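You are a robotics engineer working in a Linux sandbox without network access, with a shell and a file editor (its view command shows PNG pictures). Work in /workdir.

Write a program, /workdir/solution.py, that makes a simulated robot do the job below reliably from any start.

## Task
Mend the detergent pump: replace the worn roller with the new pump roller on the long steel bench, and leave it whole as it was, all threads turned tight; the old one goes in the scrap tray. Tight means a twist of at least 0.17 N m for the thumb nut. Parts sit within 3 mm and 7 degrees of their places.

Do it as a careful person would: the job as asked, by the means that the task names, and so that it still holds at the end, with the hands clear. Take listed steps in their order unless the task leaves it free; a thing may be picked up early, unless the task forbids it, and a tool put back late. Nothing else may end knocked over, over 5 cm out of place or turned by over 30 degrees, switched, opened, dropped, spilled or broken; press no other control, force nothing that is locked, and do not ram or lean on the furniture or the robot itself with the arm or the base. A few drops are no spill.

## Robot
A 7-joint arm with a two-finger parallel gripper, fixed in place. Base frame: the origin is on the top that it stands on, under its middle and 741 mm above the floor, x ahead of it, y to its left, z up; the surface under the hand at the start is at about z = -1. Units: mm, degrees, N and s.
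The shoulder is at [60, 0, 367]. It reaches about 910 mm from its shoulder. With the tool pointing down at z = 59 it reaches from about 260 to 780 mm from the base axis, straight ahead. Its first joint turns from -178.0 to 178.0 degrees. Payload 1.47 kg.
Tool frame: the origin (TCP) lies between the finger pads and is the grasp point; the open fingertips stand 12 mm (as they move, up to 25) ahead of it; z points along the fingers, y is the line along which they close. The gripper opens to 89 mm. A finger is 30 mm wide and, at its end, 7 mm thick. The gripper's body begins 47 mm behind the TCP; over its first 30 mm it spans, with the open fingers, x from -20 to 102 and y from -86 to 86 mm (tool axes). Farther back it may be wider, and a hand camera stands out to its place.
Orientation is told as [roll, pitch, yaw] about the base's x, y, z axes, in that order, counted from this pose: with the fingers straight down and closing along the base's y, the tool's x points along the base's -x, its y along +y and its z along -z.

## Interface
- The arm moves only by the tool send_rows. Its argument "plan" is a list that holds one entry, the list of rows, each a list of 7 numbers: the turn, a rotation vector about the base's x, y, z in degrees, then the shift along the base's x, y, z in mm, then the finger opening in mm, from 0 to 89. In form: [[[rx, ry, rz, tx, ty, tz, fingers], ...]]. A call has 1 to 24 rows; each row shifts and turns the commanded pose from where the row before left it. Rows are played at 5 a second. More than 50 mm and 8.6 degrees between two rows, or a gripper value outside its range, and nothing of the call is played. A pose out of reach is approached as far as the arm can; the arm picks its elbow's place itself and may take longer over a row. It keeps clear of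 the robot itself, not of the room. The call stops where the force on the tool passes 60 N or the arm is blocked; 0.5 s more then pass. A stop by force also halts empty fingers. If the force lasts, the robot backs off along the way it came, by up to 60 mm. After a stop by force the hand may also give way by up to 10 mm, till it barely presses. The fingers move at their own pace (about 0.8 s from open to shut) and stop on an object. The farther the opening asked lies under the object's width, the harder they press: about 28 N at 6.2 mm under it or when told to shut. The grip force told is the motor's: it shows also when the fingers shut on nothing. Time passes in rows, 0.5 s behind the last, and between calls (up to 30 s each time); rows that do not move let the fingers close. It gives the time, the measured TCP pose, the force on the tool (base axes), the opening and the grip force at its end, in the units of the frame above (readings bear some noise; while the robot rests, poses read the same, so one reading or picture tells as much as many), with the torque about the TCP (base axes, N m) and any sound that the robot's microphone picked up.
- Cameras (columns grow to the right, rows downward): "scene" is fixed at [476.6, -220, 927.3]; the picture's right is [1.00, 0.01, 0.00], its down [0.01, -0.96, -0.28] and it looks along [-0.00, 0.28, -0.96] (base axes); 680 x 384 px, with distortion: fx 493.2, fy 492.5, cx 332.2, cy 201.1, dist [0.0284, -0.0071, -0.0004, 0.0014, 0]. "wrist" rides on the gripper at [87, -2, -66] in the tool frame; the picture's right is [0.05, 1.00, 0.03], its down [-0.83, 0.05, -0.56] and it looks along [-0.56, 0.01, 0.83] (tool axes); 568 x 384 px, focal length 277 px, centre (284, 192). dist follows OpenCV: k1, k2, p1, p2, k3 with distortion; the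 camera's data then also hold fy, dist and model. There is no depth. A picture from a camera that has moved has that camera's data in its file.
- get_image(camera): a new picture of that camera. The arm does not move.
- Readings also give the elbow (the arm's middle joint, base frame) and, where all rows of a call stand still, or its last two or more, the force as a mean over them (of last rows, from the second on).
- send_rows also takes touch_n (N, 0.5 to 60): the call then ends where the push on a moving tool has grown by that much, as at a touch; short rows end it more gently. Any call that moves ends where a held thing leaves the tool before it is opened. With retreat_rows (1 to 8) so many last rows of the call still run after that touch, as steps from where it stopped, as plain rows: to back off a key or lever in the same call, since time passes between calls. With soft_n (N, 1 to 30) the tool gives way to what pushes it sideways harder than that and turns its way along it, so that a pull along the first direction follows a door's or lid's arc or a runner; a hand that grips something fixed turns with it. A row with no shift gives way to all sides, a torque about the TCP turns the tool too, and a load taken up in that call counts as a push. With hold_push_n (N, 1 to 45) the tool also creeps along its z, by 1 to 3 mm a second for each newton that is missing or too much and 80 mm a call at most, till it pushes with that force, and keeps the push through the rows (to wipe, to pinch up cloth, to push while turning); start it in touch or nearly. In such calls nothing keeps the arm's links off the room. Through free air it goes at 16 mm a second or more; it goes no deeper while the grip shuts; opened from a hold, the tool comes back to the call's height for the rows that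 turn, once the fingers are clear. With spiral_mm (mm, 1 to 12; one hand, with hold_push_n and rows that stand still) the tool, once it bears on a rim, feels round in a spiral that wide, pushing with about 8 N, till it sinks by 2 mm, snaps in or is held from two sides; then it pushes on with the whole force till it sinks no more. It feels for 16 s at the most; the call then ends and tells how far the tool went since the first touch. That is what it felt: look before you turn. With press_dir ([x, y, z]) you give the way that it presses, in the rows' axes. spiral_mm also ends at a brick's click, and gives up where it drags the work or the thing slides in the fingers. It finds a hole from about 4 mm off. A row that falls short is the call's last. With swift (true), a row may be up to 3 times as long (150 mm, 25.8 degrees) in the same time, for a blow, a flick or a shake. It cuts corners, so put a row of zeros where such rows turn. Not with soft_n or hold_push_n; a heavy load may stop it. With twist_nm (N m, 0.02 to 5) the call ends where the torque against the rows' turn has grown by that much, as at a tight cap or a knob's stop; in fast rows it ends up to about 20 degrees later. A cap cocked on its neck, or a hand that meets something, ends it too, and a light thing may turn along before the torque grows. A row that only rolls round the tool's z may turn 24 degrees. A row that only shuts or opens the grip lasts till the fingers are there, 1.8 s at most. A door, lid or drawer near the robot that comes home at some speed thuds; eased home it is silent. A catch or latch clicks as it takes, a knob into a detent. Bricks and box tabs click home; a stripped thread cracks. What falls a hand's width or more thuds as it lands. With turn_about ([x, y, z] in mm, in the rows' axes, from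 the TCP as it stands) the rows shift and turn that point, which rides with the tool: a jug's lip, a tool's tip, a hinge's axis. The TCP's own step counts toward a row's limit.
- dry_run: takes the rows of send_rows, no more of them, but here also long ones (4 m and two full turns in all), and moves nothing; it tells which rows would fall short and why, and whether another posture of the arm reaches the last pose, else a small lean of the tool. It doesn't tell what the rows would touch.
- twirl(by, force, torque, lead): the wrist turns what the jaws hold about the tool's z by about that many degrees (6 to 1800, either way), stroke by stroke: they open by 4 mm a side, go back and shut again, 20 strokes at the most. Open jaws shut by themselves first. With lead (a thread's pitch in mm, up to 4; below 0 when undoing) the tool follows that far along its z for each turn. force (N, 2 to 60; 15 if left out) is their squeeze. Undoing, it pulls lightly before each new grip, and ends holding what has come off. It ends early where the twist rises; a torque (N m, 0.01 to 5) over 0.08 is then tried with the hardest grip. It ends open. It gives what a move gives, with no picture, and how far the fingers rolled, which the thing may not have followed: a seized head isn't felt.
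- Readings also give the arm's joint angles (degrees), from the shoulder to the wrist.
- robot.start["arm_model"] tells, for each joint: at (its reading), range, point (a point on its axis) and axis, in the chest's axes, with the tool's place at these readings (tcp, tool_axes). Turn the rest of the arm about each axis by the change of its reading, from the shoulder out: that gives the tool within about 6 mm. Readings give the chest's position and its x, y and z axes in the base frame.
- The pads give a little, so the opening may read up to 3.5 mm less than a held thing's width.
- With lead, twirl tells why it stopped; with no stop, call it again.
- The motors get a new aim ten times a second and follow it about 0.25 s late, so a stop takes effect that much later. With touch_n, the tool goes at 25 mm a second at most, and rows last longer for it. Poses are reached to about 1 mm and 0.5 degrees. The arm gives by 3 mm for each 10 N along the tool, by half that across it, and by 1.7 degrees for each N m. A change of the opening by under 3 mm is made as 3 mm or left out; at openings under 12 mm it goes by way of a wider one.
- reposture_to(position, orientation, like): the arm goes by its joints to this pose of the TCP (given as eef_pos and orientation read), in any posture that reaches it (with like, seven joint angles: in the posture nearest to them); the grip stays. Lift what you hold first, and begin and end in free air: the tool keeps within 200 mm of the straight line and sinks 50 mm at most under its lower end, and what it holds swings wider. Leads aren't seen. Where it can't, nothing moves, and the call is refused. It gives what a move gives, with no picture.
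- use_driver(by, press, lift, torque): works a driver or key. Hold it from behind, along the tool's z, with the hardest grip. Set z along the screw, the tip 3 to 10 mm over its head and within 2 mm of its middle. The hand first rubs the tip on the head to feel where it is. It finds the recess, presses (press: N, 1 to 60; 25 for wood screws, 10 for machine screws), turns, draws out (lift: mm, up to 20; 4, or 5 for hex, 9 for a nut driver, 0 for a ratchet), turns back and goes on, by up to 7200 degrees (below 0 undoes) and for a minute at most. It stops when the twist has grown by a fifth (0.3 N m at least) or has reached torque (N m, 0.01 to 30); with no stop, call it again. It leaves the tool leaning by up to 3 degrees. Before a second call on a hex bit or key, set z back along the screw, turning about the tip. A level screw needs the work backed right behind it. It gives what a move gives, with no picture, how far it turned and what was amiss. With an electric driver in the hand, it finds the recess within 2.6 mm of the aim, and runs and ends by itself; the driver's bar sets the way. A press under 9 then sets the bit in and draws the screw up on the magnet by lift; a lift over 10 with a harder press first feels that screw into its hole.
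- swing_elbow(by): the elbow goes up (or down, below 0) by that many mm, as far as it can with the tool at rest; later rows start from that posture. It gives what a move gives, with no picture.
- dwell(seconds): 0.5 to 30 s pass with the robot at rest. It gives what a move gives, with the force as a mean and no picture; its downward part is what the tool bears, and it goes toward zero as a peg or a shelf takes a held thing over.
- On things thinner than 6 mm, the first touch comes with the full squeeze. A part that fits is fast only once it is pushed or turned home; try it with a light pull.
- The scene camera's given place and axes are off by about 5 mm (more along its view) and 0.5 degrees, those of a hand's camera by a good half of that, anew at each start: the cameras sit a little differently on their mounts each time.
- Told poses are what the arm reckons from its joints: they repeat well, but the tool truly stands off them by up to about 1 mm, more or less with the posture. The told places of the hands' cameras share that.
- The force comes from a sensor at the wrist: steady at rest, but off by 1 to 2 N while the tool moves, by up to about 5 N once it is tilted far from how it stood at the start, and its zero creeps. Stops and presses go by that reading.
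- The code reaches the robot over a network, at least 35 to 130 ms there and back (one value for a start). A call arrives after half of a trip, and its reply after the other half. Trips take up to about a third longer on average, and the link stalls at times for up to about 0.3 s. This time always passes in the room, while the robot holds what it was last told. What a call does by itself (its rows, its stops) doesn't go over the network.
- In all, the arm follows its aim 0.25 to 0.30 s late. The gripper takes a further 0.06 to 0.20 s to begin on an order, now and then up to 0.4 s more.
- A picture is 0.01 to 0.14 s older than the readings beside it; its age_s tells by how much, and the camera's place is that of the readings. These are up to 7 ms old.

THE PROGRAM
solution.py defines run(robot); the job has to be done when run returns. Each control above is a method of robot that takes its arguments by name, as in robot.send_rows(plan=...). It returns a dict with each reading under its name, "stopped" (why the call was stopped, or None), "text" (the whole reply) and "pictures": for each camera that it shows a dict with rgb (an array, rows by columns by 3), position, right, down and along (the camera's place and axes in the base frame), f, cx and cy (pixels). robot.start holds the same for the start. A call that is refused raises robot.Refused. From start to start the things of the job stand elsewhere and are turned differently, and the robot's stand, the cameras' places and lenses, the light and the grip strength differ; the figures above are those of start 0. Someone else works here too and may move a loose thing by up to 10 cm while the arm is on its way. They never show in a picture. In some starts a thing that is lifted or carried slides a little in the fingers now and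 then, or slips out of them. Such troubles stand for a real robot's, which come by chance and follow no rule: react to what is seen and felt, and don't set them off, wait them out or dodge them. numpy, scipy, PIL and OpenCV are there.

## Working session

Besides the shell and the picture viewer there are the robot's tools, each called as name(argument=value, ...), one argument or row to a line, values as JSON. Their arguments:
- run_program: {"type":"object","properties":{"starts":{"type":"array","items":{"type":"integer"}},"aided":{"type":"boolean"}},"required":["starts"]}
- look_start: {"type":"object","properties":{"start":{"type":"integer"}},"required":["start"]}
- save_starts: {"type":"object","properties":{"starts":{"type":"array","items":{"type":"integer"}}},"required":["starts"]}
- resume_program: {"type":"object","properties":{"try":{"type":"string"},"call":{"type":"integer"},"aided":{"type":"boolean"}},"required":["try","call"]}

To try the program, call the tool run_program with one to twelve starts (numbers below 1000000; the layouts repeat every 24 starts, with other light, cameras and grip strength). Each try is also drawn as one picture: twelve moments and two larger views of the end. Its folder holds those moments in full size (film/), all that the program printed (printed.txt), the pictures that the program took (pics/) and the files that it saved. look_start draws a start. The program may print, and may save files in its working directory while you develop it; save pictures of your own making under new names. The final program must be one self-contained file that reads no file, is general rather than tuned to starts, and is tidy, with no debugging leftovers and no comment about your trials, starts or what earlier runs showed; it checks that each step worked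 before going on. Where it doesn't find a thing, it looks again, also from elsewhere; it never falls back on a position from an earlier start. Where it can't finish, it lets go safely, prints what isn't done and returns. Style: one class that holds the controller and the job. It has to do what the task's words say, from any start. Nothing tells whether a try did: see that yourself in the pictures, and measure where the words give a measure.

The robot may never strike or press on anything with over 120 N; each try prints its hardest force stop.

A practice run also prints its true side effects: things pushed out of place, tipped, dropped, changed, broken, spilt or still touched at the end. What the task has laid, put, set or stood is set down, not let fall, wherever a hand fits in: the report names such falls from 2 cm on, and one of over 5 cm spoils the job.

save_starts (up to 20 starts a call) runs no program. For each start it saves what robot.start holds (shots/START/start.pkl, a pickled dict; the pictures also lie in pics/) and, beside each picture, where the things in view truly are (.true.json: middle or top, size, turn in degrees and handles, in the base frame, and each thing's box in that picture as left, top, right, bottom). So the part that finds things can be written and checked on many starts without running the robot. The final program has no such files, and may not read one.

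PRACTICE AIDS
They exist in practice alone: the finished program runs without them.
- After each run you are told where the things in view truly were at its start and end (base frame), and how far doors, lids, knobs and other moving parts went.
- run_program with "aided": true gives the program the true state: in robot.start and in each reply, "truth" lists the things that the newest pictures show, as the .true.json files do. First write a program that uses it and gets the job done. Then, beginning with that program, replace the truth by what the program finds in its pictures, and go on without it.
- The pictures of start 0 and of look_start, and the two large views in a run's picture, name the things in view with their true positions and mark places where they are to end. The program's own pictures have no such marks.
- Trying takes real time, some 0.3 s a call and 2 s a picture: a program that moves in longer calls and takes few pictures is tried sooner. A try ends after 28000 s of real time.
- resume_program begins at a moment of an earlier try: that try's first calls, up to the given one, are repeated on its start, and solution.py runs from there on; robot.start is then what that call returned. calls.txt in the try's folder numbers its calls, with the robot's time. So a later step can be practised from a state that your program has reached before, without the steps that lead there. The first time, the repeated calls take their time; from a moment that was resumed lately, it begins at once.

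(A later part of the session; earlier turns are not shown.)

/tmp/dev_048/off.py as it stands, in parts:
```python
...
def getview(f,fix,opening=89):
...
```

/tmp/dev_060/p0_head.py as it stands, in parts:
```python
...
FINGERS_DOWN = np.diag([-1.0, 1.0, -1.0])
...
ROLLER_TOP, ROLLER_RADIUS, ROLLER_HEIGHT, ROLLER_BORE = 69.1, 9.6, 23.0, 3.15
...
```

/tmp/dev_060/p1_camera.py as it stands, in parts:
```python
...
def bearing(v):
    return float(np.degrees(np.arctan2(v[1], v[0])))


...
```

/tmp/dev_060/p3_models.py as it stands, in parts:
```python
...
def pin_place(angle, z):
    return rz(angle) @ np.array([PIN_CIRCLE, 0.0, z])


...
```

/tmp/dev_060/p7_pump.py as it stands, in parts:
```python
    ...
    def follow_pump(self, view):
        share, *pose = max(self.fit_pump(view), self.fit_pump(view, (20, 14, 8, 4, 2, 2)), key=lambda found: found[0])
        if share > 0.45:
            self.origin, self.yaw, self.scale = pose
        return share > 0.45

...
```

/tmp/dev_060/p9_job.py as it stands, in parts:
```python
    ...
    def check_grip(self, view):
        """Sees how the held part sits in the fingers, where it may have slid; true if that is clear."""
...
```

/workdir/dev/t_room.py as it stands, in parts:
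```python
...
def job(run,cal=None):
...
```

```bash
cd /workdir && ls runs/060_start144010/ runs/060_start144010/pics | tail -70; sed -n 305,345p runs/060_start144010/calls.txt; cat dev/off.py; cat dev/ed.py; cat dev/mk.sh; cat dev/t_room.py
```

```text
223_wrist.json
223_wrist.png
236_wrist.json
236_wrist.png
240_wrist.json
240_wrist.png
248_wrist.json
248_wrist.png
253_wrist.json
253_wrist.png
264_wrist.json
264_wrist.png
269_wrist.json
269_wrist.png
277_wrist.json
277_wrist.png
282_wrist.json
282_wrist.png
290_wrist.json
290_wrist.png
298_wrist.json
298_wrist.png
302_wrist.json
302_wrist.png
310_wrist.json
310_wrist.png
315_wrist.json
315_wrist.png
322_wrist.json
322_wrist.png
325_wrist.json
325_wrist.png
333_wrist.json
333_wrist.png
339_wrist.json
339_wrist.png
340_scene.json
340_scene.png
344_wrist.json
344_wrist.png
348_wrist.json
348_wrist.png
349_scene.json
349_scene.png
353_wrist.json
353_wrist.png
358_wrist.json
358_wrist.png
359_scene.json
359_scene.png
363_wrist.json
363_wrist.png
367_wrist.json
367_wrist.png
368_scene.json
368_scene.png
372_wrist.json
372_wrist.png
377_wrist.json
377_wrist.png
378_scene.json
378_scene.png
382_wrist.json
382_wrist.png
386_wrist.json
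386_wrist.png
387_scene.json
387_scene.png
391_wrist.json
391_wrist.png
305 469.0 s send_rows
306 470.8 s send_rows
307 471.6 s send_rows
308 471.7 s get_image
309 471.8 s get_image
310 476.1 s send_rows
311 477.2 s send_rows
312 478.1 s send_rows
313 478.3 s get_image
314 480.3 s send_rows
315 481.5 s send_rows
316 483.3 s send_rows
317 484.1 s send_rows
318 484.2 s get_image
319 484.3 s get_image
320 488.6 s send_rows
321 489.8 s send_rows
322 490.6 s send_rows
323 490.7 s get_image
324 492.8 s send_rows
325 494.6 s send_rows
326 495.4 s send_rows
327 495.4 s get_image
328 495.6 s get_image
329 499.8 s send_rows
330 501.0 s send_rows
331 501.8 s send_rows
332 501.9 s get_image
333 503.8 s send_rows
334 505.0 s send_rows
335 506.8 s send_rows
336 507.6 s send_rows
337 507.6 s get_image
338 507.8 s get_image
339 512.1 s send_rows
340 513.3 s send_rows
341 514.1 s send_rows
342 514.1 s get_image
343 516.1 s send_rows
344 517.9 s send_rows
345 518.7 s send_rows
import sys,glob,json,re,ast,time
from PIL import Image
exec(''.join(open(f).read() for f in sorted(glob.glob('/workdir/dev/p[0-5]*_*.py'))))
def finger_mask(v,p,a,o): return hide(v,p+finger_blocks(o)@a.T)['hidden']
def load(f):
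    d=json.load(open(f.replace('.png','.json'))); d['rgb']=np.array(Image.open(f).convert('RGB')); return d
def getview(f,fix,opening=89):
    d=load(f); v=make_view(d,np.array(fix))
    # tool pose guessed from the camera (upright tool)
    z=re.sub(r'\d+_wrist','000_wrist',f); s=load(z if glob.glob(z) else '/workdir/start0/pics/000_wrist.png')
    A0=np.array([s['right'],s['down'],s['along']]); A=np.array([d['right'],d['down'],d['along']])
    axes=A.T@A0@FINGERS_DOWN
    pos=np.array(d['position'])-axes@np.array([87,-1,-66.])
    v['hidden']=finger_mask(v,pos,axes,opening); v['tcp']=pos; v['tool']=axes
    return v
def logline(run,key):
    l=[l for l in open(run+'/log.txt') if l.startswith(key+' ')][-1]
    return [ast.literal_eval(t) for t in re.findall(r'\[[^\]]*\]|-?[\d.]+',l[len(key):])]
def overlay(v,outlines,sc=4,size=130,centre=None,mask=False):
    rows=np.vstack(outlines); rows=rows[rows[:,11]>0]; p=project(v,rows[:,:3])
    c=np.round((p.min(0)+p.max(0))/2 if centre is None else centre).astype(int)
    img=v['rgb'].copy()
    if mask: img[...,2]+=(v['hidden']>0)*50
    im=cv2.getRectSubPix(np.clip(255*(img/255)**0.7,0,255).astype(np.uint8),(size+1,size+1),(float(c[0]),float(c[1])))
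    im=cv2.resize(im,None,fx=sc,fy=sc,interpolation=cv2.INTER_CUBIC)
    f,n,w,vis=match_edges(v,rows,2); ok=(np.abs(np.sum((p-f)*n,1))<1)&(w>0.5)
    for q,o,s in zip((p-c+size/2+0.5)*sc,ok,vis):
        if s: cv2.circle(im,(int(q[0]),int(q[1])),1,(0,255,0) if o else (255,0,255),-1)
    return im
def sheet(tiles,cols,out='/workdir/dev/a.png',size=None):
    size=size or tiles[0].shape[0]
    tiles=[cv2.resize(t,(size,size),interpolation=cv2.INTER_AREA) for t in tiles]
    tiles+= [np.zeros_like(tiles[0])]*(-len(tiles)%cols)
    Image.fromarray(np.vstack([np.hstack(tiles[i:i+cols]) for i in range(0,len(tiles),cols)])).save(out)
def picfile(run,call):
    calls=[int(l.split()[0]) for l in open(f'/workdir/runs/{run}/calls.txt') if 'image' in l]
    fs=[f for f in sorted(glob.glob(f'/workdir/runs/{run}/pics/*.png'),key=lambda f:int(f.split('/')[-1].split('_')[0])) if '/000_' not in f]
    return fs[calls.index(call)]
def runview(run,call):
    """view of a logged run, with tcp/tool/opening; also returns scale"""
    sh,o,yaw,sc,fix=logline('/workdir/runs/'+run,'closed')[:5]
    l=[l for l in open(f'/workdir/runs/{run}/trace.txt') if l.startswith(f'{call} pic')][0]
    pos,ori,op=[ast.literal_eval(t) for t in re.findall(r'\[[^\]]*\]|-?[\d.]+',l.split('pic')[1])]
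    v=make_view(load(picfile(run,call)),np.array(fix)); v['tcp']=np.array(pos); v['tool']=Rot.from_euler('xyz',ori,degrees=True).as_matrix()@FINGERS_DOWN
    v['hidden']=finger_mask(v,v['tcp'],v['tool'],op); v['scale']=sc; v['origin']=np.array(o); v['yaw']=yaw; v['opening']=op
    return v
def sub(name,old,new,count=1):
    import glob
    p=glob.glob(f'/workdir/dev/{name}_*.py')[0]; s=open(p).read()
    assert old in s,(name,old); assert count!=1 or s.count(old)==1,(name,old,s.count(old))
    open(p,'w').write(s.replace(old,new))
def redo(name,func,new):
    import glob,re
    p=glob.glob(f'/workdir/dev/{name}_*.py')[0]; s=open(p).read()
    m=re.search(r'^( *)def '+func+r'\(',s,re.M); ind=len(m.group(1)); rest=s[m.end():]
    e=re.search(r'\n+(?=^ {0,%d}\S)'%ind,rest,re.M); end=m.end()+(e.start() if e else len(rest.rstrip('\n')))
    open(p,'w').write(s[:m.start()]+new.strip('\n')+s[end:])
cd /workdir && cat dev/p?_*.py dev/log.py > solution.py && python3 -c "exec(open('solution.py').read())"
exec(open('/workdir/dev/off.py').read())
exec(open('/workdir/dev/t_arm.py').read().split("def tile")[0].split("import pickle")[1])
def log(*a): pass
def trace(*a): pass
src=''.join(open(f).read() for f in sorted(glob.glob('/workdir/dev/p[6-9]*_*.py')))
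exec(src.replace("np.savez_compressed(","dict(f="))
def job(run,cal=None):
    fs=sorted(glob.glob(f'/workdir/runs/{run}/pics/*wrist.png'),key=lambda f:int(f.split('/')[-1].split('_')[0]))
    sh,o,yaw,sc,fix=logline('/workdir/runs/'+(cal or run),'closed')[:5]
    far=[f for f in fs[1:] if abs(json.load(open(f[:-3]+'json'))['position'][2]-468)<8][:13]
    j=PumpRepair(SimpleNamespace(start={'eef_pos':[400,0,300],'orientation':[0,0,180],'opening':36,'joint angles':[0]*7}))
    j.origin,j.yaw,j.scale,j.fix=np.array(o),yaw,sc,np.array(fix)
    j.views=[getview(f,fix) for f in far]
    j.map_bench(j.views); j.see_tray(j.views,j.origin)
    return j
def draw(j,marks=()):
    h=j.relief; im=cv2.applyColorMap(np.clip(h/300*255,0,255).astype(np.uint8),cv2.COLORMAP_JET)[...,::-1].copy(); im[h==BARE]=255; im[j.pump_cells(0)]=150
    im=cv2.resize(im,None,fx=3,fy=3,interpolation=cv2.INTER_NEAREST)
    for x,y,r in marks: cv2.circle(im,(int(x-j.grid[0,0,0]),int(y-j.grid[0,0,1])),int(r),(0,0,0),1)
    return im[::-1].copy()
if __name__=='__main__':
    j=job('048_start72017','049_start72017')
    near=j.cells_near(np.array([279,242]),70); print(np.unique(j.relief[near],return_counts=True))
    import pickle; m=pickle.load(open('/workdir/shots/0/start.pkl','rb'))['arm_model']
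    P,A=fk(m,[52.6, 20.1, 7.7, 149.5, -14.1, 10.9, 18.0]); print(P[5],A[5],wrist_places(np.array([223.6,323.9,55.4]),55,0))
    n=j.nuts[1]; n.where='bench'; n.top=np.array([223,325,17.7]); j.chart([n])
    for lean in (0,8,16,24,32):
        print(lean,[ (int(j.clearance(n.top-tool_axes(h,lean)@j.grip_point(n),h,lean,opening=36)[0]) if reaches(n.top-tool_axes(h,lean)@j.grip_point(n),h,lean) else None) for h in range(-90,220,20)])
    print(j.plan_grasp(n))
    sheet([draw(j,[(279,242,5),(223,325,12),(*P[5,:2],38),(*(P[5]-34*A[5])[:2],38)])],1)
```

```bash
cd /workdir && python3 - <<'E'
from PIL import Image
import numpy as np
d='runs/060_start144010/pics/'
ims=[Image.open(d+f'{n}_wrist.png').convert('RGB').crop((134,84,434,384)).resize((600,600),Image.BICUBIC) for n in (302,310,315,322,325,333)]
W=Image.new('RGB',(1800,1200))
for i,im in enumerate(ims): W.paste(im,(i%3*600,i//3*600))
W.save('dev/a.png')
E
sed -n 255,305p runs/060_start144010/calls.txt | tr '\n' ';'; cat dev/log.py
```

```text
255 402.8 s send_rows;256 404.3 s send_rows;257 405.1 s send_rows;258 405.9 s send_rows;259 406.7 s send_rows;260 406.8 s get_image;261 409.2 s send_rows;262 410.4 s send_rows;263 411.2 s send_rows;264 411.3 s get_image;265 412.6 s send_rows;266 413.6 s send_rows;267 414.8 s send_rows;268 415.8 s send_rows;269 417.0 s send_rows;270 418.1 s send_rows;271 418.2 s get_image;272 420.1 s send_rows;273 421.5 s send_rows;274 423.0 s send_rows;275 423.8 s send_rows;276 423.9 s get_image;277 425.2 s send_rows;278 427.0 s send_rows;279 428.0 s send_rows;280 428.8 s send_rows;281 430.9 s send_rows;282 431.7 s send_rows;283 431.7 s get_image;284 433.7 s send_rows;285 434.5 s send_rows;286 434.5 s get_image;287 447.7 s send_rows;288 448.9 s send_rows;289 450.4 s send_rows;290 451.1 s send_rows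;291 451.9 s send_rows;292 452.8 s send_rows;293 452.8 s get_image;294 454.1 s send_rows;295 457.5 s send_rows;296 458.9 s send_rows;297 459.7 s send_rows;298 460.4 s send_rows;299 460.5 s get_image;300 460.6 s get_image;301 464.9 s send_rows;302 466.1 s send_rows;303 466.9 s send_rows;304 466.9 s get_image;305 469.0 s send_rows;

def log(*a):
    f = lambda v: np.round(v, 2).tolist() if isinstance(v, (np.ndarray, float, np.floating)) else v
    for name in ('log.txt', 'trace.txt'):
        with open(name, 'a') as o:
            print(*[f(v) for v in a], f'@{CALLS[0]}', file=o)


CALLS = [0]


def trace(j, part, options):
    CALLS[0] += 1
    r = j.reading
    with open('trace.txt', 'a') as o:
        if part is None:
            print(CALLS[0], 'pic', r['eef_pos'], r['orientation'], r['opening'], file=o)
        else:
            print(CALLS[0], f"t{r['time']:.0f} n{len(part)}", np.round(part[:, 2:6].sum(0), 1).tolist(), round(part[-1, 6]), options or '', '>',
                  r['eef_pos'], 'e', np.round(j.position - j.aim - part[:, 3:6].sum(0), 1).tolist(), 'o', r['orientation'], 'F', r['wrist_force'], 'T', r['ft_torque'][2],
                  'g', r['opening'], 'j', [round(a) for a in r['joint angles']], (r['stopped'] or '')[:70], file=o)


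def things(reply):
    t = reply.get('truth', [])
    return t['things'] if isinstance(t, dict) else t


def log_truth(j, reply):
    if j.held:
        near = [x for x in things(reply) if j.held.name.split()[-1] in x['name'] and x.get('centre') and np.linalg.norm(j.position - x['centre']) < 70]
        for x in near[:1]:
            log('  true hold', x['name'], j.axes.T @ (x['centre'] - j.position), 'tilt', x.get('tilt'), 'lean', round(j.lean), 'turn', [round(wrap(v - j.heading)) for k, v in x.items() if 'turn' in k or 'yaw' in k])


def log_lost(j, part):
    t = things(j.robot.get_image(camera='scene'))
    trace(j, None, None)
    t = t + things(j.robot.get_image(camera='wrist'))
    trace(j, None, None)
    log('truth', sorted({(x['name'], tuple(x.get('centre') or ()), x.get('tilt')) for x in t if part and part.name.split()[-1] == x['name'].split()[-1]}))
```

View /workdir/dev/a.png

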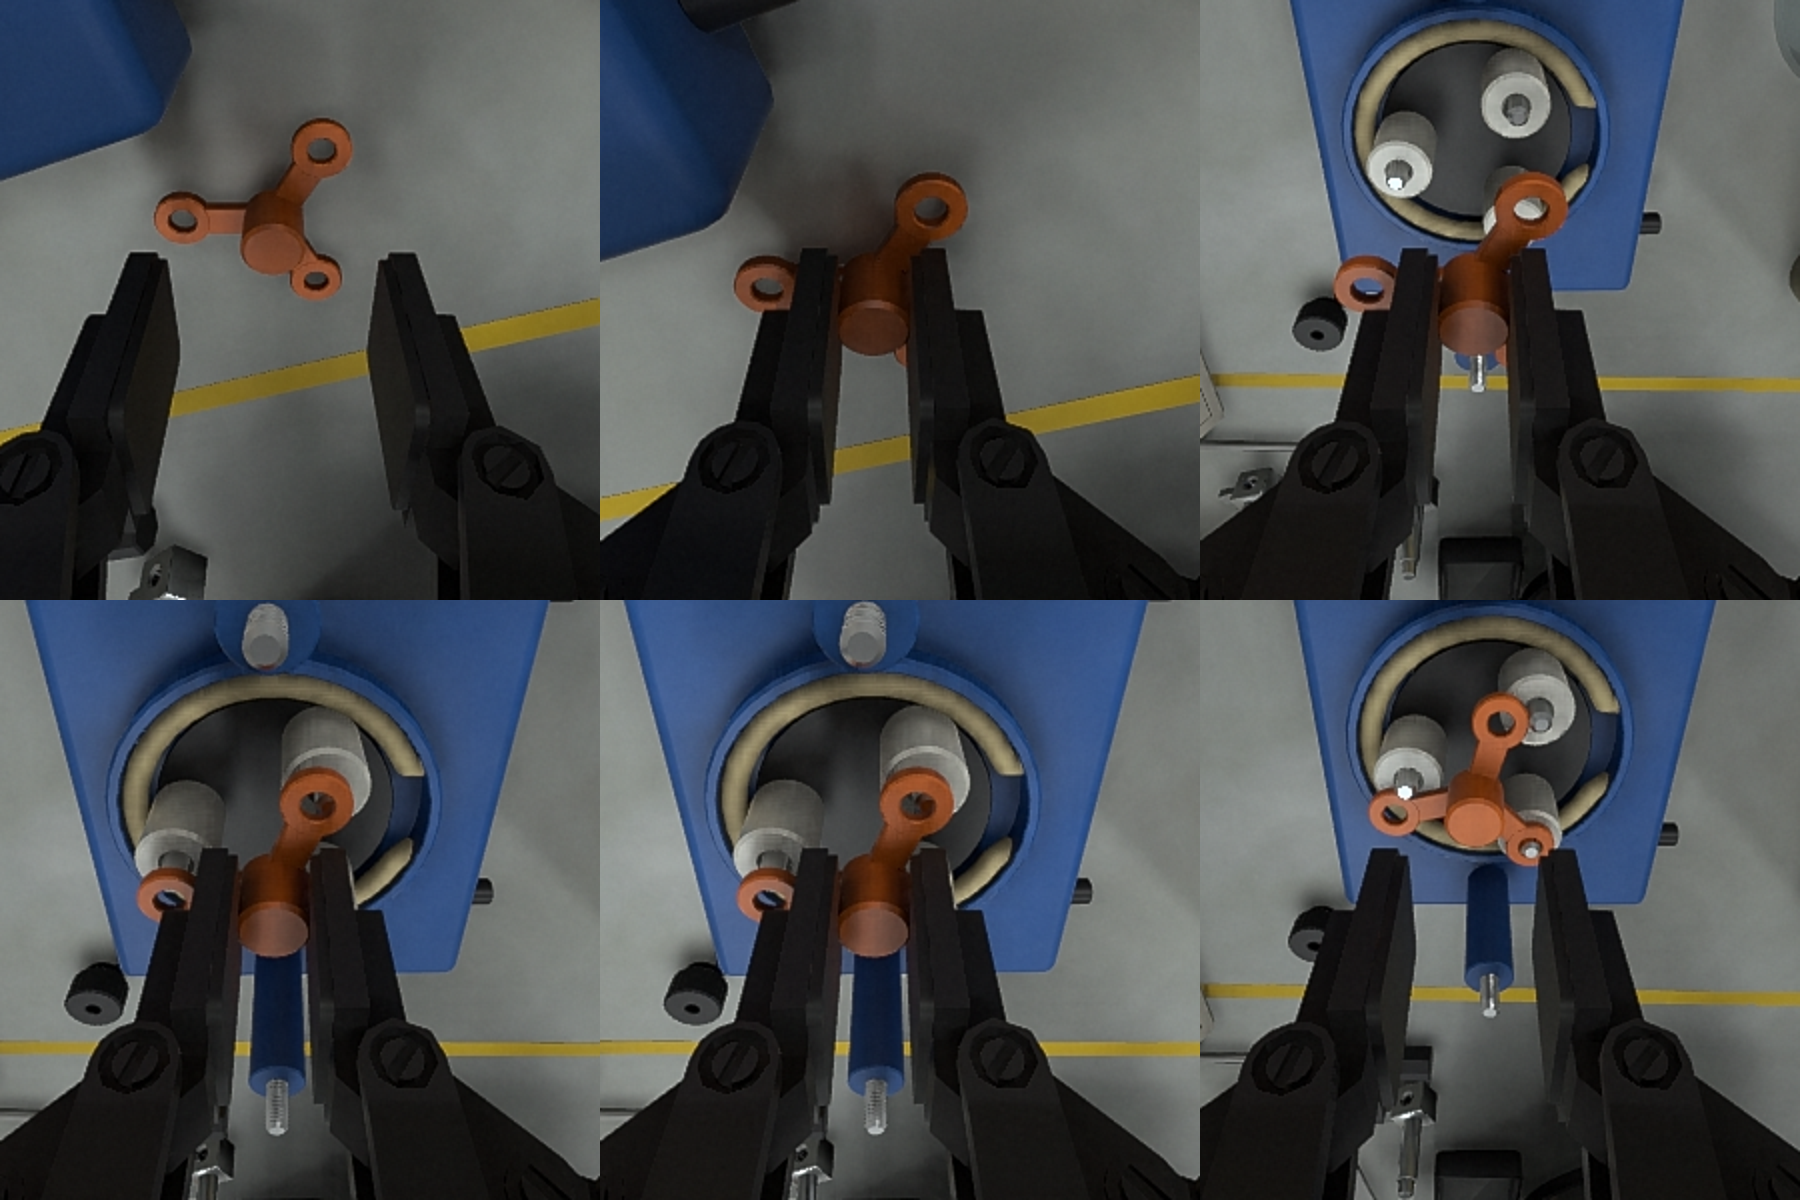

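```bash
cd /workdir && sh dev/mk.sh && echo ok
```

```text
ok
```

run_program(
  starts=[144010],
  aided=true,
)

```text
start 144010: the program ran to its end; ended at 819 s after 522 calls; force stops 0; side effects: none; picture: runs/061_start144010/film.png
truly, at the start (base frame, mm): pump roller middle [212.0, 457.0, 50.0], turned 50.0 degrees; pump roller middle [198.0, 496.0, 50.0], turned 50.0 degrees; roller retainer middle [211.0, 485.0, 70.0], turned 50.0 degrees; pump cover middle [216.0, 481.0, 69.0], turned 50.0 degrees; thumb nut middle [177.0, 434.0, 98.0], turned -33.0 degrees; thumb nut middle [255.0, 528.0, 98.0], turned 34.0 degrees; worn roller middle [238.0, 489.0, 50.0], turned 50.0 degrees; scrap tray top [262.0, 625.0, -6.0], turned 71.0 degrees; carbon cartridge middle [298.0, 283.0, 103.0], turned -17.0 degrees; detergent pump middle [224.0, 474.0, 42.0], turned 50.0 degrees; pizza box left front ear middle [538.0, 534.0, -8.0], turned to 0.0 degrees (shut 90.0, open 0.0); pizza box left side middle [457.0, 608.0, -8.0], turned to 0.0 degrees (shut 90.0, open 0.0); scrap tray middle [262.0, 625.0, 4.0], turned 71.0 degrees; pizza box left back ear middle [378.0, 680.0, -8.0], turned to 0.0 degrees (shut 90.0, open 0.0); pizza box front wall middle [607.0, 610.0, -8.0], turned to -0.0 degrees (shut 90.0, open 0.0); pizza box wall top middle [623.0, 595.0, -8.0], turned to 0.0 degrees (shut 90.0, open 0.0)
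truly, at the end (base frame, mm): pump roller middle [213.0, 457.0, 50.0], turned 49.0 degrees; pump roller middle [240.0, 488.0, 50.0], turned 87.0 degrees; pump roller middle [200.0, 496.0, 50.0], turned 49.0 degrees; roller retainer middle [213.0, 485.0, 70.0], turned 49.0 degrees; pump cover middle [217.0, 481.0, 69.0], turned 49.0 degrees; thumb nut middle [177.0, 434.0, 96.0], turned -52.0 degrees; thumb nut middle [257.0, 527.0, 96.0], turned 24.0 degrees; worn roller middle [263.0, 625.0, 6.0], turned 73.0 degrees; scrap tray top [262.0, 625.0, -6.0], turned 71.0 degrees; detergent pump middle [225.0, 473.0, 42.0], turned 49.0 degrees; carbon cartridge middle [298.0, 283.0, 103.0], turned -17.0 degrees; scrap tray middle [262.0, 625.0, 4.0], turned 71.0 degrees; leaflet middle [30.0, 644.0, 123.0], turned 47.0 degrees; pizza box left back ear middle [378.0, 680.0, -8.0], turned to 0.0 degrees (shut 90.0, open 0.0); pizza box left side middle [457.0, 608.0, -8.0], turned to 0.0 degrees (shut 90.0, open 0.0); pizza box left lid wing middle [306.0, 759.0, -8.0], turned to 0.0 degrees (shut 90.0, open 0.0)
truly, parts that move: pizza box left front ear turns from 90 (shut) to 0 (open) degrees: 0 at the start, 0 to 0 on the way, 0 at the end; pizza box left side turns from 90 (shut) to 0 (open) degrees: 0 at the start, 0 to 0 on the way, 0 at the end; pizza box left back ear turns from 90 (shut) to 0 (open) degrees: 0 at the start, 0 to 0 on the way, 0 at the end; pizza box front wall turns from 90 (shut) to 0 (open) degrees: -0 at the start, -0 to -0 on the way, -0 at the end; pizza box wall top turns from 90 (shut) to 0 (open) degrees: 0 at the start, 0 to 0 on the way, 0 at the end; pizza box left lid wing turns from 90 (shut) to 0 (open) degrees: 0 at the start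, 0 to 0 on the way, 0 at the end; pizza box back wall turns from 90 (shut) to 0 (open) degrees: -0 at the start, -0 to -0 on the way, -0 at the end; pizza box lid turns from 90 (shut) to 0 (open) degrees: 0 at the start, 0 to 0 on the way, 0 at the end
```

```bash
cd /workdir && cp /tmp/solution_060.py solution.py; grep -n "" runs/061_start144010/log.txt | sed -n '/in tray/,$p' | cut -c1-220 | head -60
```

```text
58:in tray [array([-0.8,  0.8, 15. ])] @226
59:pose room 4.73 [-150.0, 4.41, 23.69] 170.0 0 @226
60:pose room 4.73 [-150.0, 4.41, 23.69] 170.0 0 @226
61:over new roller 0.9 [0.5, 0.1, 0.0] -0.0 @231
62:  true hold pump roller [1.41, 0.65, 23.9] tilt 0 lean 0 turn [38] @238
63:grip new roller [0.74, -0.0, 11.23, 0.0] 0.84 [-0.05, 0.02, -0.0, 0.0, 0.0] 0.87 [0.24, 0.03, -0.25, 1.4, -0.0] @238
64:  true hold pump roller [1.4, 0.25, 24.4] tilt 0 lean 0 turn [39] @243
65:pump 0.88 [215.55, 480.49] 49.52 @243
66:pump 0.87 [215.55, 480.49] 49.52 @243
67:grip new roller [0.69, 0.02, 11.23, 0.0] 0.98 [0.71, 0.06, 0.0, 0.0, -0.0] 0.97 [0.7, 0.03, 0.01, 1.18, 0.0] @243
68:seat new roller [0.19, 0.38, -0.1] @249
69:seat new roller [0.19, 0.38, -0.1] @249
70:pump 0.83 [215.28, 480.46] 49.49 @255
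71:pump 0.83 [215.28, 480.46] 49.49 @255
72:in place new roller 0.81 [-0.21, -0.37, 0.0] -219.49 @255
73:pose room 24.64 [-125.38, -76.2, 16.79] -10.18 0 @255
74:pose room 24.64 [-125.38, -76.2, 16.79] -10.18 0 @255
75:over retainer 0.85 [0.47, 0.75, 0.0] 0.09 @259
76:  true hold roller retainer [0.19, -6.63, 23.4] tilt 0 lean 0 turn [1] @266
77:grip retainer [-0.05, 0.0, 14.64, 0.0] 0.8 [-0.36, 0.06, -0.0, 0.0, 0.12] 0.81 [0.67, 0.05, -0.05, 7.74, -1.32] @266
78:  true hold roller retainer [-0.03, -6.21, 23.89] tilt 0 lean 0 turn [0] @271
79:pump 0.71 [215.4, 480.59] 49.48 @271
80:pump 0.71 [215.39, 480.6] 49.47 @271
81:grip retainer [-0.41, 0.06, 14.64, 0.0] 0.77 [-0.0, -0.34, -0.0, -0.0, -0.21] 0.88 [0.95, -0.33, -1.04, 0.05, 0.11] @271
82:seat retainer [0.04, -0.34, 0.0] @276
83:seat retainer [0.04, -0.34, 0.0] @276
84:pump 0.82 [215.67, 480.5] 49.44 @282
85:pump 0.82 [215.67, 480.5] 49.43 @282
86:in place retainer 0.87 [-0.03, -0.03, 0.0] -0.23 @282
87:top retainer -0.46 @285
88:pose room 35.0 [17.2, -154.05, 69.73] -20.03 0 @286
89:pose room 35.0 [17.2, -154.05, 69.73] -20.03 0 @286
90:over cover 0.83 [-0.46, -0.59, 0.0] 0.2 @290
91:  true hold pump cover [-0.31, -0.06, 46.9] tilt 0 lean 0 turn [1] @297
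92:grip cover [-0.19, 0.0, 12.2, 0.0] 0.87 [-0.06, -0.16, -0.0, 0.0, -0.1] 0.89 [0.01, -0.15, -0.1, 0.2, -0.09] @297
93:  true hold pump cover [-0.21, 0.04, 47.1] tilt 0 lean 0 turn [0] @302
94:pump 0.83 [215.35, 480.58] 49.42 @302
95:pump 0.83 [215.35, 480.59] 49.42 @302
96:grip cover [-0.24, -0.16, 12.2, 0.0] 0.84 [-0.14, 0.09, -0.0, 0.0, -0.22] 0.84 [-0.03, 0.08, -0.07, 0.15, -0.18] @302
97:  true hold pump cover [-0.38, 0.44, 51.5] tilt 0 lean 0 turn [3] @309
98:grip cover [-0.39, -0.07, 12.2, 0.0] 0.25 [-0.05, -0.13, -0.0, -0.0, -0.24] 0.81 [0.23, 0.01, 3.61, -0.11, 3.22] @309
99:SLID @309
100:seat cover [0.41, 1.0, 12.29] @309
101:  true hold pump cover [-0.34, -0.33, 51.5] tilt 0 lean 0 turn [3] @312
102:grip cover [-0.16, -0.06, 15.81, -0.11] 0.81 [0.01, 0.25, 0.0, 0.0, 0.03] 0.85 [-0.21, 0.25, 0.44, 0.26, 0.06] @312
103:seat cover [0.13, 0.26, 12.29] @312
104:seat cover [-0.16, 0.18, -0.21] @313
105:pump 0.67 [215.17, 480.83] 48.97 @319
106:pump 0.67 [215.18, 480.83] 48.99 @319
107:in place cover 0.79 [-0.19, -0.1, -0.0] 0.59 @319
108:top cover -0.0 @322
109:pose room 20.29 [-125.31, 71.2, 21.09] 10.0 0 @323
110:pose room 20.29 [-125.31, 71.2, 21.09] 10.0 0 @323
111:over thumb nut 1.0 [0.42, 0.45, -0.0] 0.0 @327
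112:  true hold thumb nut [-0.55, -0.22, 23.0] tilt 0 lean 0 turn [27] @334
113:grip thumb nut [0.2, 0.0, 10.94, -0.05] 0.84 [0.1, 0.09, 0.0, -0.0, 0.0] 0.88 [0.57, 0.08, -0.43, -1.98, 0.0] @334
114:  true hold thumb nut [-0.01, -0.44, 22.3] tilt 0 lean 0 turn [27] @339
115:pump 0.75 [215.11, 480.94] 49.95 @339
116:pump 0.75 [215.12, 480.93] 49.92 @339
117:grip thumb nut [0.3, 0.09, 10.94, -0.05] 0.87 [-0.3, 0.05, 0.0, -0.0, 0.0] 0.88 [0.2, 0.11, -0.46, -1.95, -0.0] @339
```

```bash
cd /workdir && cat > dev/t_ret.py <<'E'
exec(open('/workdir/dev/t_room.py').read().split("if __name__")[0])
j=job('060_start144010','061_start144010')
d='/workdir/runs/060_start144010/pics/'
j.origin[:2]=[215.4,480.5]; j.yaw=49.48
for p in (*j.nuts,j.cover): p.where='bench'
j.worn.where='tray'; j.new.where='pump'; j.worn.seat=j.new.seat=pin_place(330,ROLLER_TOP)
def setread(v,op):
    j.reading={'eef_pos':v['tcp'],'orientation':Rot.from_matrix(v['tool']@FINGERS_DOWN).as_euler('xyz',degrees=True),'opening':op,'joint angles':[0]*7}
def log(*a): print('   ',*[np.round(v,2) if isinstance(v,(np.ndarray,float)) else v for v in a])
j.held=j.retainer; j.retainer.where='hand'; j.offset=np.array([0,0,14.64]); 
for n in (310,315,322,325):
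    v=getview(d+f'{n}_wrist.png',j.fix,14); setread(v,14)
    if n==310: j.twist=0.
    print(n,v['tcp'].round(1),round(bearing(v['tool'][:,1])+90,1)); j.check_grip(v); print('  twist',j.twist,j.offset,j.tilt)
    if n>310: j.follow_pump(v)
j.held=None
o,y=j.origin.copy(),j.yaw
for w in ('pump','lost'):
  for n in (333,344,348):
    j.origin,j.yaw=o.copy(),y; j.retainer.where=w
    v=getview(d+f'{n}_wrist.png',j.fix,26); setread(v,26); print(w,n,v['tcp'].round(1)); print(j.follow_pump(v))
E
python3 dev/t_ret.py
```

```text
310 [183.9 338.   20.2] 29.1
    grip retainer [ 0.    0.   14.64  0.  ] 0.07 [-0.23 -0.07 -0.    0.    1.23] 0.51 [ 1.27 -4.36  0.5   5.11  1.93]
    SLID
  twist 1.930753123031493 [ 1.26826733 -4.35523436 15.14375985] 5.105088347799172
315 [218.5 474.1 141.5] 48.6
    grip retainer [ 1.27 -4.36 15.14  5.11] 0.44 [ 0.1  -0.2  -0.   -0.    0.04] 0.69 [ 2.99 -1.28 -4.01 -5.19 -1.09]
    SLID
  twist 0.8403718587756183 [ 4.25460014 -5.63524949 11.12902058] -0.08040465386529788
    pump 0.7 [216.58 480.66] 49.51
    pump 0.7 [216.59 480.66] 49.5
322 [218.9 474.8  98.3] 48.6
    grip retainer [ 4.25 -5.64 11.13 -0.08] 0.27 [-0.33 -0.08 -0.   -0.    0.77] 0.69 [-0.4  -0.01  0.04 -0.4   7.76]
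    SLID
  twist 8.595432732390348 [ 3.85169705 -5.64027688 11.16424269] -0.48110179693310207
    pump 0.65 [216.36 480.59] 49.52
    pump 0.65 [216.35 480.58] 49.51
325 [219.  474.3  98.3] 48.6
    grip retainer [ 3.85 -5.64 11.16 -0.48] 0.67 [-0.07  0.08 -0.   -0.    0.32] 0.72 [-0.28  0.02  0.32  0.96  0.01]
  twist 8.917352147848595 [ 3.78425799 -5.56094213 11.16424248] -0.4811018114602551
    pump 0.65 [216.42 480.53] 49.51
    pump 0.65 [216.42 480.53] 49.51
pump 333 [212.3 474.3 129.5]
    pump 0.47 [216.47 480.62] 49.34
    pump 0.47 [216.47 480.63] 49.35
True
pump 344 [229.5 460.6 333.2]
    pump 0.62 [216.41 480.74] 49.33
    pump 0.62 [216.41 480.74] 49.33
True
pump 348 [218.3 474.8 129.6]
    pump 0.41 [216.44 480.7 ] 49.35
    pump 0.41 [216.43 480.69] 49.34
False
lost 333 [212.3 474.3 129.5]
    pump 0.73 [216.42 480.65] 49.42
    pump 0.73 [216.42 480.65] 49.43
True
lost 344 [229.5 460.6 333.2]
    pump 0.87 [216.39 480.78] 49.44
    pump 0.87 [216.39 480.79] 49.44
True
lost 348 [218.3 474.8 129.6]
    pump 0.67 [216.4  480.72] 49.46
    pump 0.68 [216.4  480.73] 49.47
True
```

```bash
cd /workdir && python3 - <<'E'
import glob,re,ast
n=0;multi=[]
for f in sorted(glob.glob('runs/0[3-6]*/log.txt')):
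    cur=[]
    for l in open(f):
        m=re.match(r'seat (new roller|retainer|cover) (\[.*\]) @(\d+)',l)
        if m: cur.append((m[1],ast.literal_eval(m[2]),int(m[3])))
        elif l.startswith(('over','pose','MISHAP')):
            if l.startswith('MISHAP refit') and cur: multi.append((f[5:-8],cur,l[:70].strip()))
            cur=[]
        elif l.startswith('in place') and cur:
            n+=1
            if cur[0][1][2]>1.5: multi.append((f[5:-8],cur,l[9:60].strip()))
            cur=[]
print(n,len(multi))
for f,c,l in multi[-32:]: print(f,[x[1] for x in c],l)
E
grep -n "def travel" -A28 dev/p8_room.py
```

```text
13 5
030_start76 [[-0.81, 0.67, 27.26], [-0.86, 0.69, 27.26], [-0.96, -0.31, -0.14]] new roller 0.77 [-0.24, 0.02, 0.0] -30.51 @300
030_start76 [[0.34, 0.05, 4.3], [0.14, 0.05, 0.0]] retainer 0.79 [-0.02, -0.04, 0.0] 0.37 @330
030_start79 [[-0.36, -0.22, 28.71], [-0.19, -0.41, 0.51]] new roller 0.81 [-0.24, 0.07, 0.0] -314.7 @239
030_start79 [[-0.15, -0.31, 5.1], [0.35, -0.41, 0.3]] retainer 0.81 [-0.15, 0.06, -0.0] -0.76 @269
061_start144010 [[0.41, 1.0, 12.29], [0.13, 0.26, 12.29], [-0.16, 0.18, -0.21]] cover 0.79 [-0.19, -0.1, -0.0] 0.59 @319
128:    def travel(self, place, heading, lean=0.0):
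129-        """Goes to a pose by the lowest way that is clear: up, across and down, by feel where it is tight."""
130-        place = np.array(place, float)
131-        if abs(self.reading["joint angles"][2]) > 50 and abs(self.lean) < 5:
132-            self.fly(self.aim, self.heading)
133-        turn, tip, stages = self.turn_to(place, heading), lean - self.lean, np.linspace(0, 1, 25)
134-        for height in np.arange(max(self.aim[2], place[2]), HIGH + 80, 8.0):
135-            way = [np.append(self.aim[:2] + t * (place - self.aim)[:2], height) for t in stages]
136-            if height > HIGH or all(self.clearance(point, self.heading + t * turn, self.lean + t * tip) > 8
137-                                    for point, t in zip(way, stages)):
138-                break
139-        self.rise(height)
140-        self.go(way[-1] if reaches(way[-1], heading, lean, 10) else within_reach(way[-1]), heading, lean)
141-        if np.linalg.norm(place - self.aim) < 1:
142-            return
143-        if self.clearance(place, heading, lean)[0] > 3:
144-            self.go(place)
145-        elif self.play(self.line(place - self.aim, 5.0), touch_n=8.0):
146-            raise RuntimeError("something is in the way")
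147-
148-    def free_spots(self, part):
149-        """Places on the bench for a part's top, and their costs: near the pump and away from other parts is best."""
150-        self.chart([part])
151-        tops = ground_grid(self.origin, 240, 8.0, self.origin[2] + part.height * self.scale).reshape(-1, 3)
152-        tops = tops[[apart(top, self.origin) < 240 and apart(within_reach(top), top) < 0.1 for top in tops]]
153-        costs = 0.1 * np.linalg.norm((tops - self.origin)[:, :2], axis=1)
154-        for other in self.parts:
155-            if other.where == "bench":
156-                gap = np.linalg.norm((tops - other.top)[:, :2], axis=1) - max(*part.discs[:, 2], *other.discs[:, 2])
```

```bash
cd /workdir && ls runs | wc -l; ls runs/*/log.txt | wc -l; python3 - <<'E'
import glob,re,ast
n=0;multi=[]
for f in sorted(glob.glob('runs/*/log.txt')):
    cur=[]
    for l in open(f):
        m=re.match(r'seat (new roller|retainer|cover) (\[.*\])',l)
        if m: cur.append((m[1],ast.literal_eval(m[2])))
        elif l.startswith(('over ',)): cur=[]
        elif l.startswith('MISHAP'):
            if l.startswith('MISHAP refit') and cur: multi.append((f[5:-8],cur,l[:70].strip()))
            cur=[]
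        elif l.startswith('in place') and cur:
            n+=1
            if cur[0][1][2]>1.5: multi.append((f[5:-8],cur,l[9:50].strip()))
            cur=[]
print(n,len(multi))
for f,c,l in multi[-25:]: print(f,[x[1] for x in c],l)
E
grep -h "^seat\|^in place" runs/049_start72017/log.txt | head -20
```

```text
290
164
seat thumb nut [0.49, 0.67, -0.41] @118
seat thumb nut [0.32, 0.42, 0.09] @171
seat cover [0.35, -0.14, 0.13] @190
seat retainer [0.67, -0.03, -0.55] @209
seat worn roller [0.85, 0.93, -0.4] @235
seat new roller [0.03, 0.52, 0.2] @263
seat new roller [0.03, 0.52, 0.2] @263
in place new roller 0.8 [-0.1, 0.12, 0.0] -55.49 @269
seat retainer [0.09, 0.13, -0.2] @290
seat retainer [0.09, 0.13, -0.2] @290
in place retainer 0.85 [-0.14, -0.11, 0.0] -0.44 @296
seat cover [-0.31, 0.35, 0.3] @322
seat cover [-0.31, 0.35, 0.3] @322
in place cover 0.74 [-0.08, -0.04, 0.0] -0.39 @328
seat thumb nut [-0.3, -0.13, 6.85] @353
seat thumb nut [0.26, -0.24, 6.75] @477Traceback (most recent call last):
  File "<stdin>", line 7, in <module>
    return _convert(node_or_string)
    return _convert_signed_num(node)
    return _convert_num(node)
    _raise_malformed_node(node)
    ~~~~~~~~~~~~~~~~~~~~~^^^^^^
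    raise ValueError(msg + f': {node!r}')
ValueError: malformed node or string on line 1: <ast.Subscript object at 0x7f92418a2dd0>
```

```bash
cd /workdir && python3 - <<'E'
import glob,re,ast
n=0;multi=[]
for f in sorted(glob.glob('runs/*/log.txt')):
    cur=[]
    for l in open(f):
        m=re.match(r'seat (new roller|retainer|cover) (\[[^\]]*\])',l)
        if m: cur.append((m[1],ast.literal_eval(m[2])))
        elif l.startswith(('over ',)): cur=[]
        elif l.startswith('MISHAP'):
            if l.startswith('MISHAP refit') and cur: multi.append((f[5:-8],cur,l[:70].strip()))
            cur=[]
        elif l.startswith('in place') and cur:
            n+=1
            if cur[0][1][2]>1.5: multi.append((f[5:-8],cur,l[9:30].strip()))
            cur=[]
print(n,len(multi))
for f,c,l in multi[-25:]: print(f,[x[1] for x in c],l)
E
```

```text
238 91
027_start61 [[-0.59, 0.29, 4.8], [-0.59, 0.31, 4.8], [-1.35, -2.52, 0.09]] retainer 0.9 [0.06, -
028_start53 [[-0.14, -0.46, 29.15], [-0.01, -0.47, 29.04], [-0.15, 0.02, 0.04]] new roller 0.86 [-0.3
028_start53 [[0.15, -0.11, 5.4], [0.15, -0.05, 5.3], [-0.11, 0.61, -0.6]] retainer 0.88 [-0.08,
028_start60 [[0.63, 0.37, 29.08], [0.65, 0.37, 29.08], [-0.05, 0.27, 0.18]] new roller 0.77 [0.13
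028_start60 [[0.03, -0.04, 5.0], [0.15, 0.17, 4.9], [-0.87, -0.58, 0.01]] retainer 0.85 [0.04,
028_start60 [[0.3, 0.04, 11.49], [0.78, 0.19, 10.99], [3.04, -1.25, 7.92]] MISHAP refit the cover did not go into its place [510.0, 311.7, 127.8]
028_start61 [[0.65, 0.77, 27.27], [0.45, 0.69, 26.97], [3.74, -2.91, 0.27]] new roller 0.81 [0.18
028_start62 [[0.17, 1.22, 27.58], [0.15, 1.11, 27.58], [-0.11, -0.26, 0.08]] new roller 0.79 [-0.2
028_start63 [[0.64, -0.26, 4.8], [0.15, -0.09, 4.5], [-0.55, -1.67, -0.5]] retainer 0.89 [0.03,
028_start64 [[0.14, 0.06, 28.8], [-0.01, 0.03, 28.7], [-0.65, -0.44, 0.1]] new roller 0.83 [0.15
028_start64 [[-0.58, -0.05, 4.8], [-0.63, -0.05, 4.8], [-1.55, -0.77, -0.2]] retainer 0.9 [-0.03,
028_start65 [[-0.08, 0.58, 28.88], [-0.09, 0.57, 28.88], [-0.28, -0.37, 0.09]] new roller 0.87 [-0.0
028_start65 [[0.26, -0.51, 8.81], [0.74, -0.13, 8.45], [-0.94, -1.11, 0.34]] retainer 0.86 [-0.15,
028_start66 [[0.42, -0.64, 29.02], [0.55, -0.63, 28.92], [0.52, -0.31, 0.32]] new roller 0.78 [0.24
028_start66 [[-0.25, -0.17, 5.2], [-0.14, -0.24, 5.2], [-0.8, 0.42, -0.0]] retainer 0.81 [-0.21,
028_start67 [[-0.12, 0.51, 5.1], [-0.2, 0.48, 5.1], [-0.9, -0.02, -0.1]] retainer 0.86 [-0.21,
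028_start68 [[-0.1, -0.81, 4.6], [-0.3, -0.41, 0.3]] retainer 0.88 [-0.08,
028_start69 [[0.21, -0.18, 4.6], [0.11, -0.18, -0.1]] retainer 0.92 [-0.05,
028_start70 [[0.1, -0.68, 27.95], [-0.01, -0.53, 27.83], [-0.88, 0.29, 0.35]] new roller 0.79 [0.06
028_start70 [[-0.05, -0.38, 4.9], [0.12, -0.32, 4.9], [-0.17, 0.57, -0.5]] retainer 0.84 [-0.13,
030_start76 [[-0.81, 0.67, 27.26], [-0.86, 0.69, 27.26], [-0.96, -0.31, -0.14]] new roller 0.77 [-0.2
030_start76 [[0.34, 0.05, 4.3], [0.14, 0.05, 0.0]] retainer 0.79 [-0.02,
030_start79 [[-0.36, -0.22, 28.71], [-0.19, -0.41, 0.51]] new roller 0.81 [-0.2
030_start79 [[-0.15, -0.31, 5.1], [0.35, -0.41, 0.3]] retainer 0.81 [-0.15,
061_start144010 [[0.41, 1.0, 12.29], [0.13, 0.26, 12.29], [-0.16, 0.18, -0.21]] cover 0.79 [-0.19, -0
```

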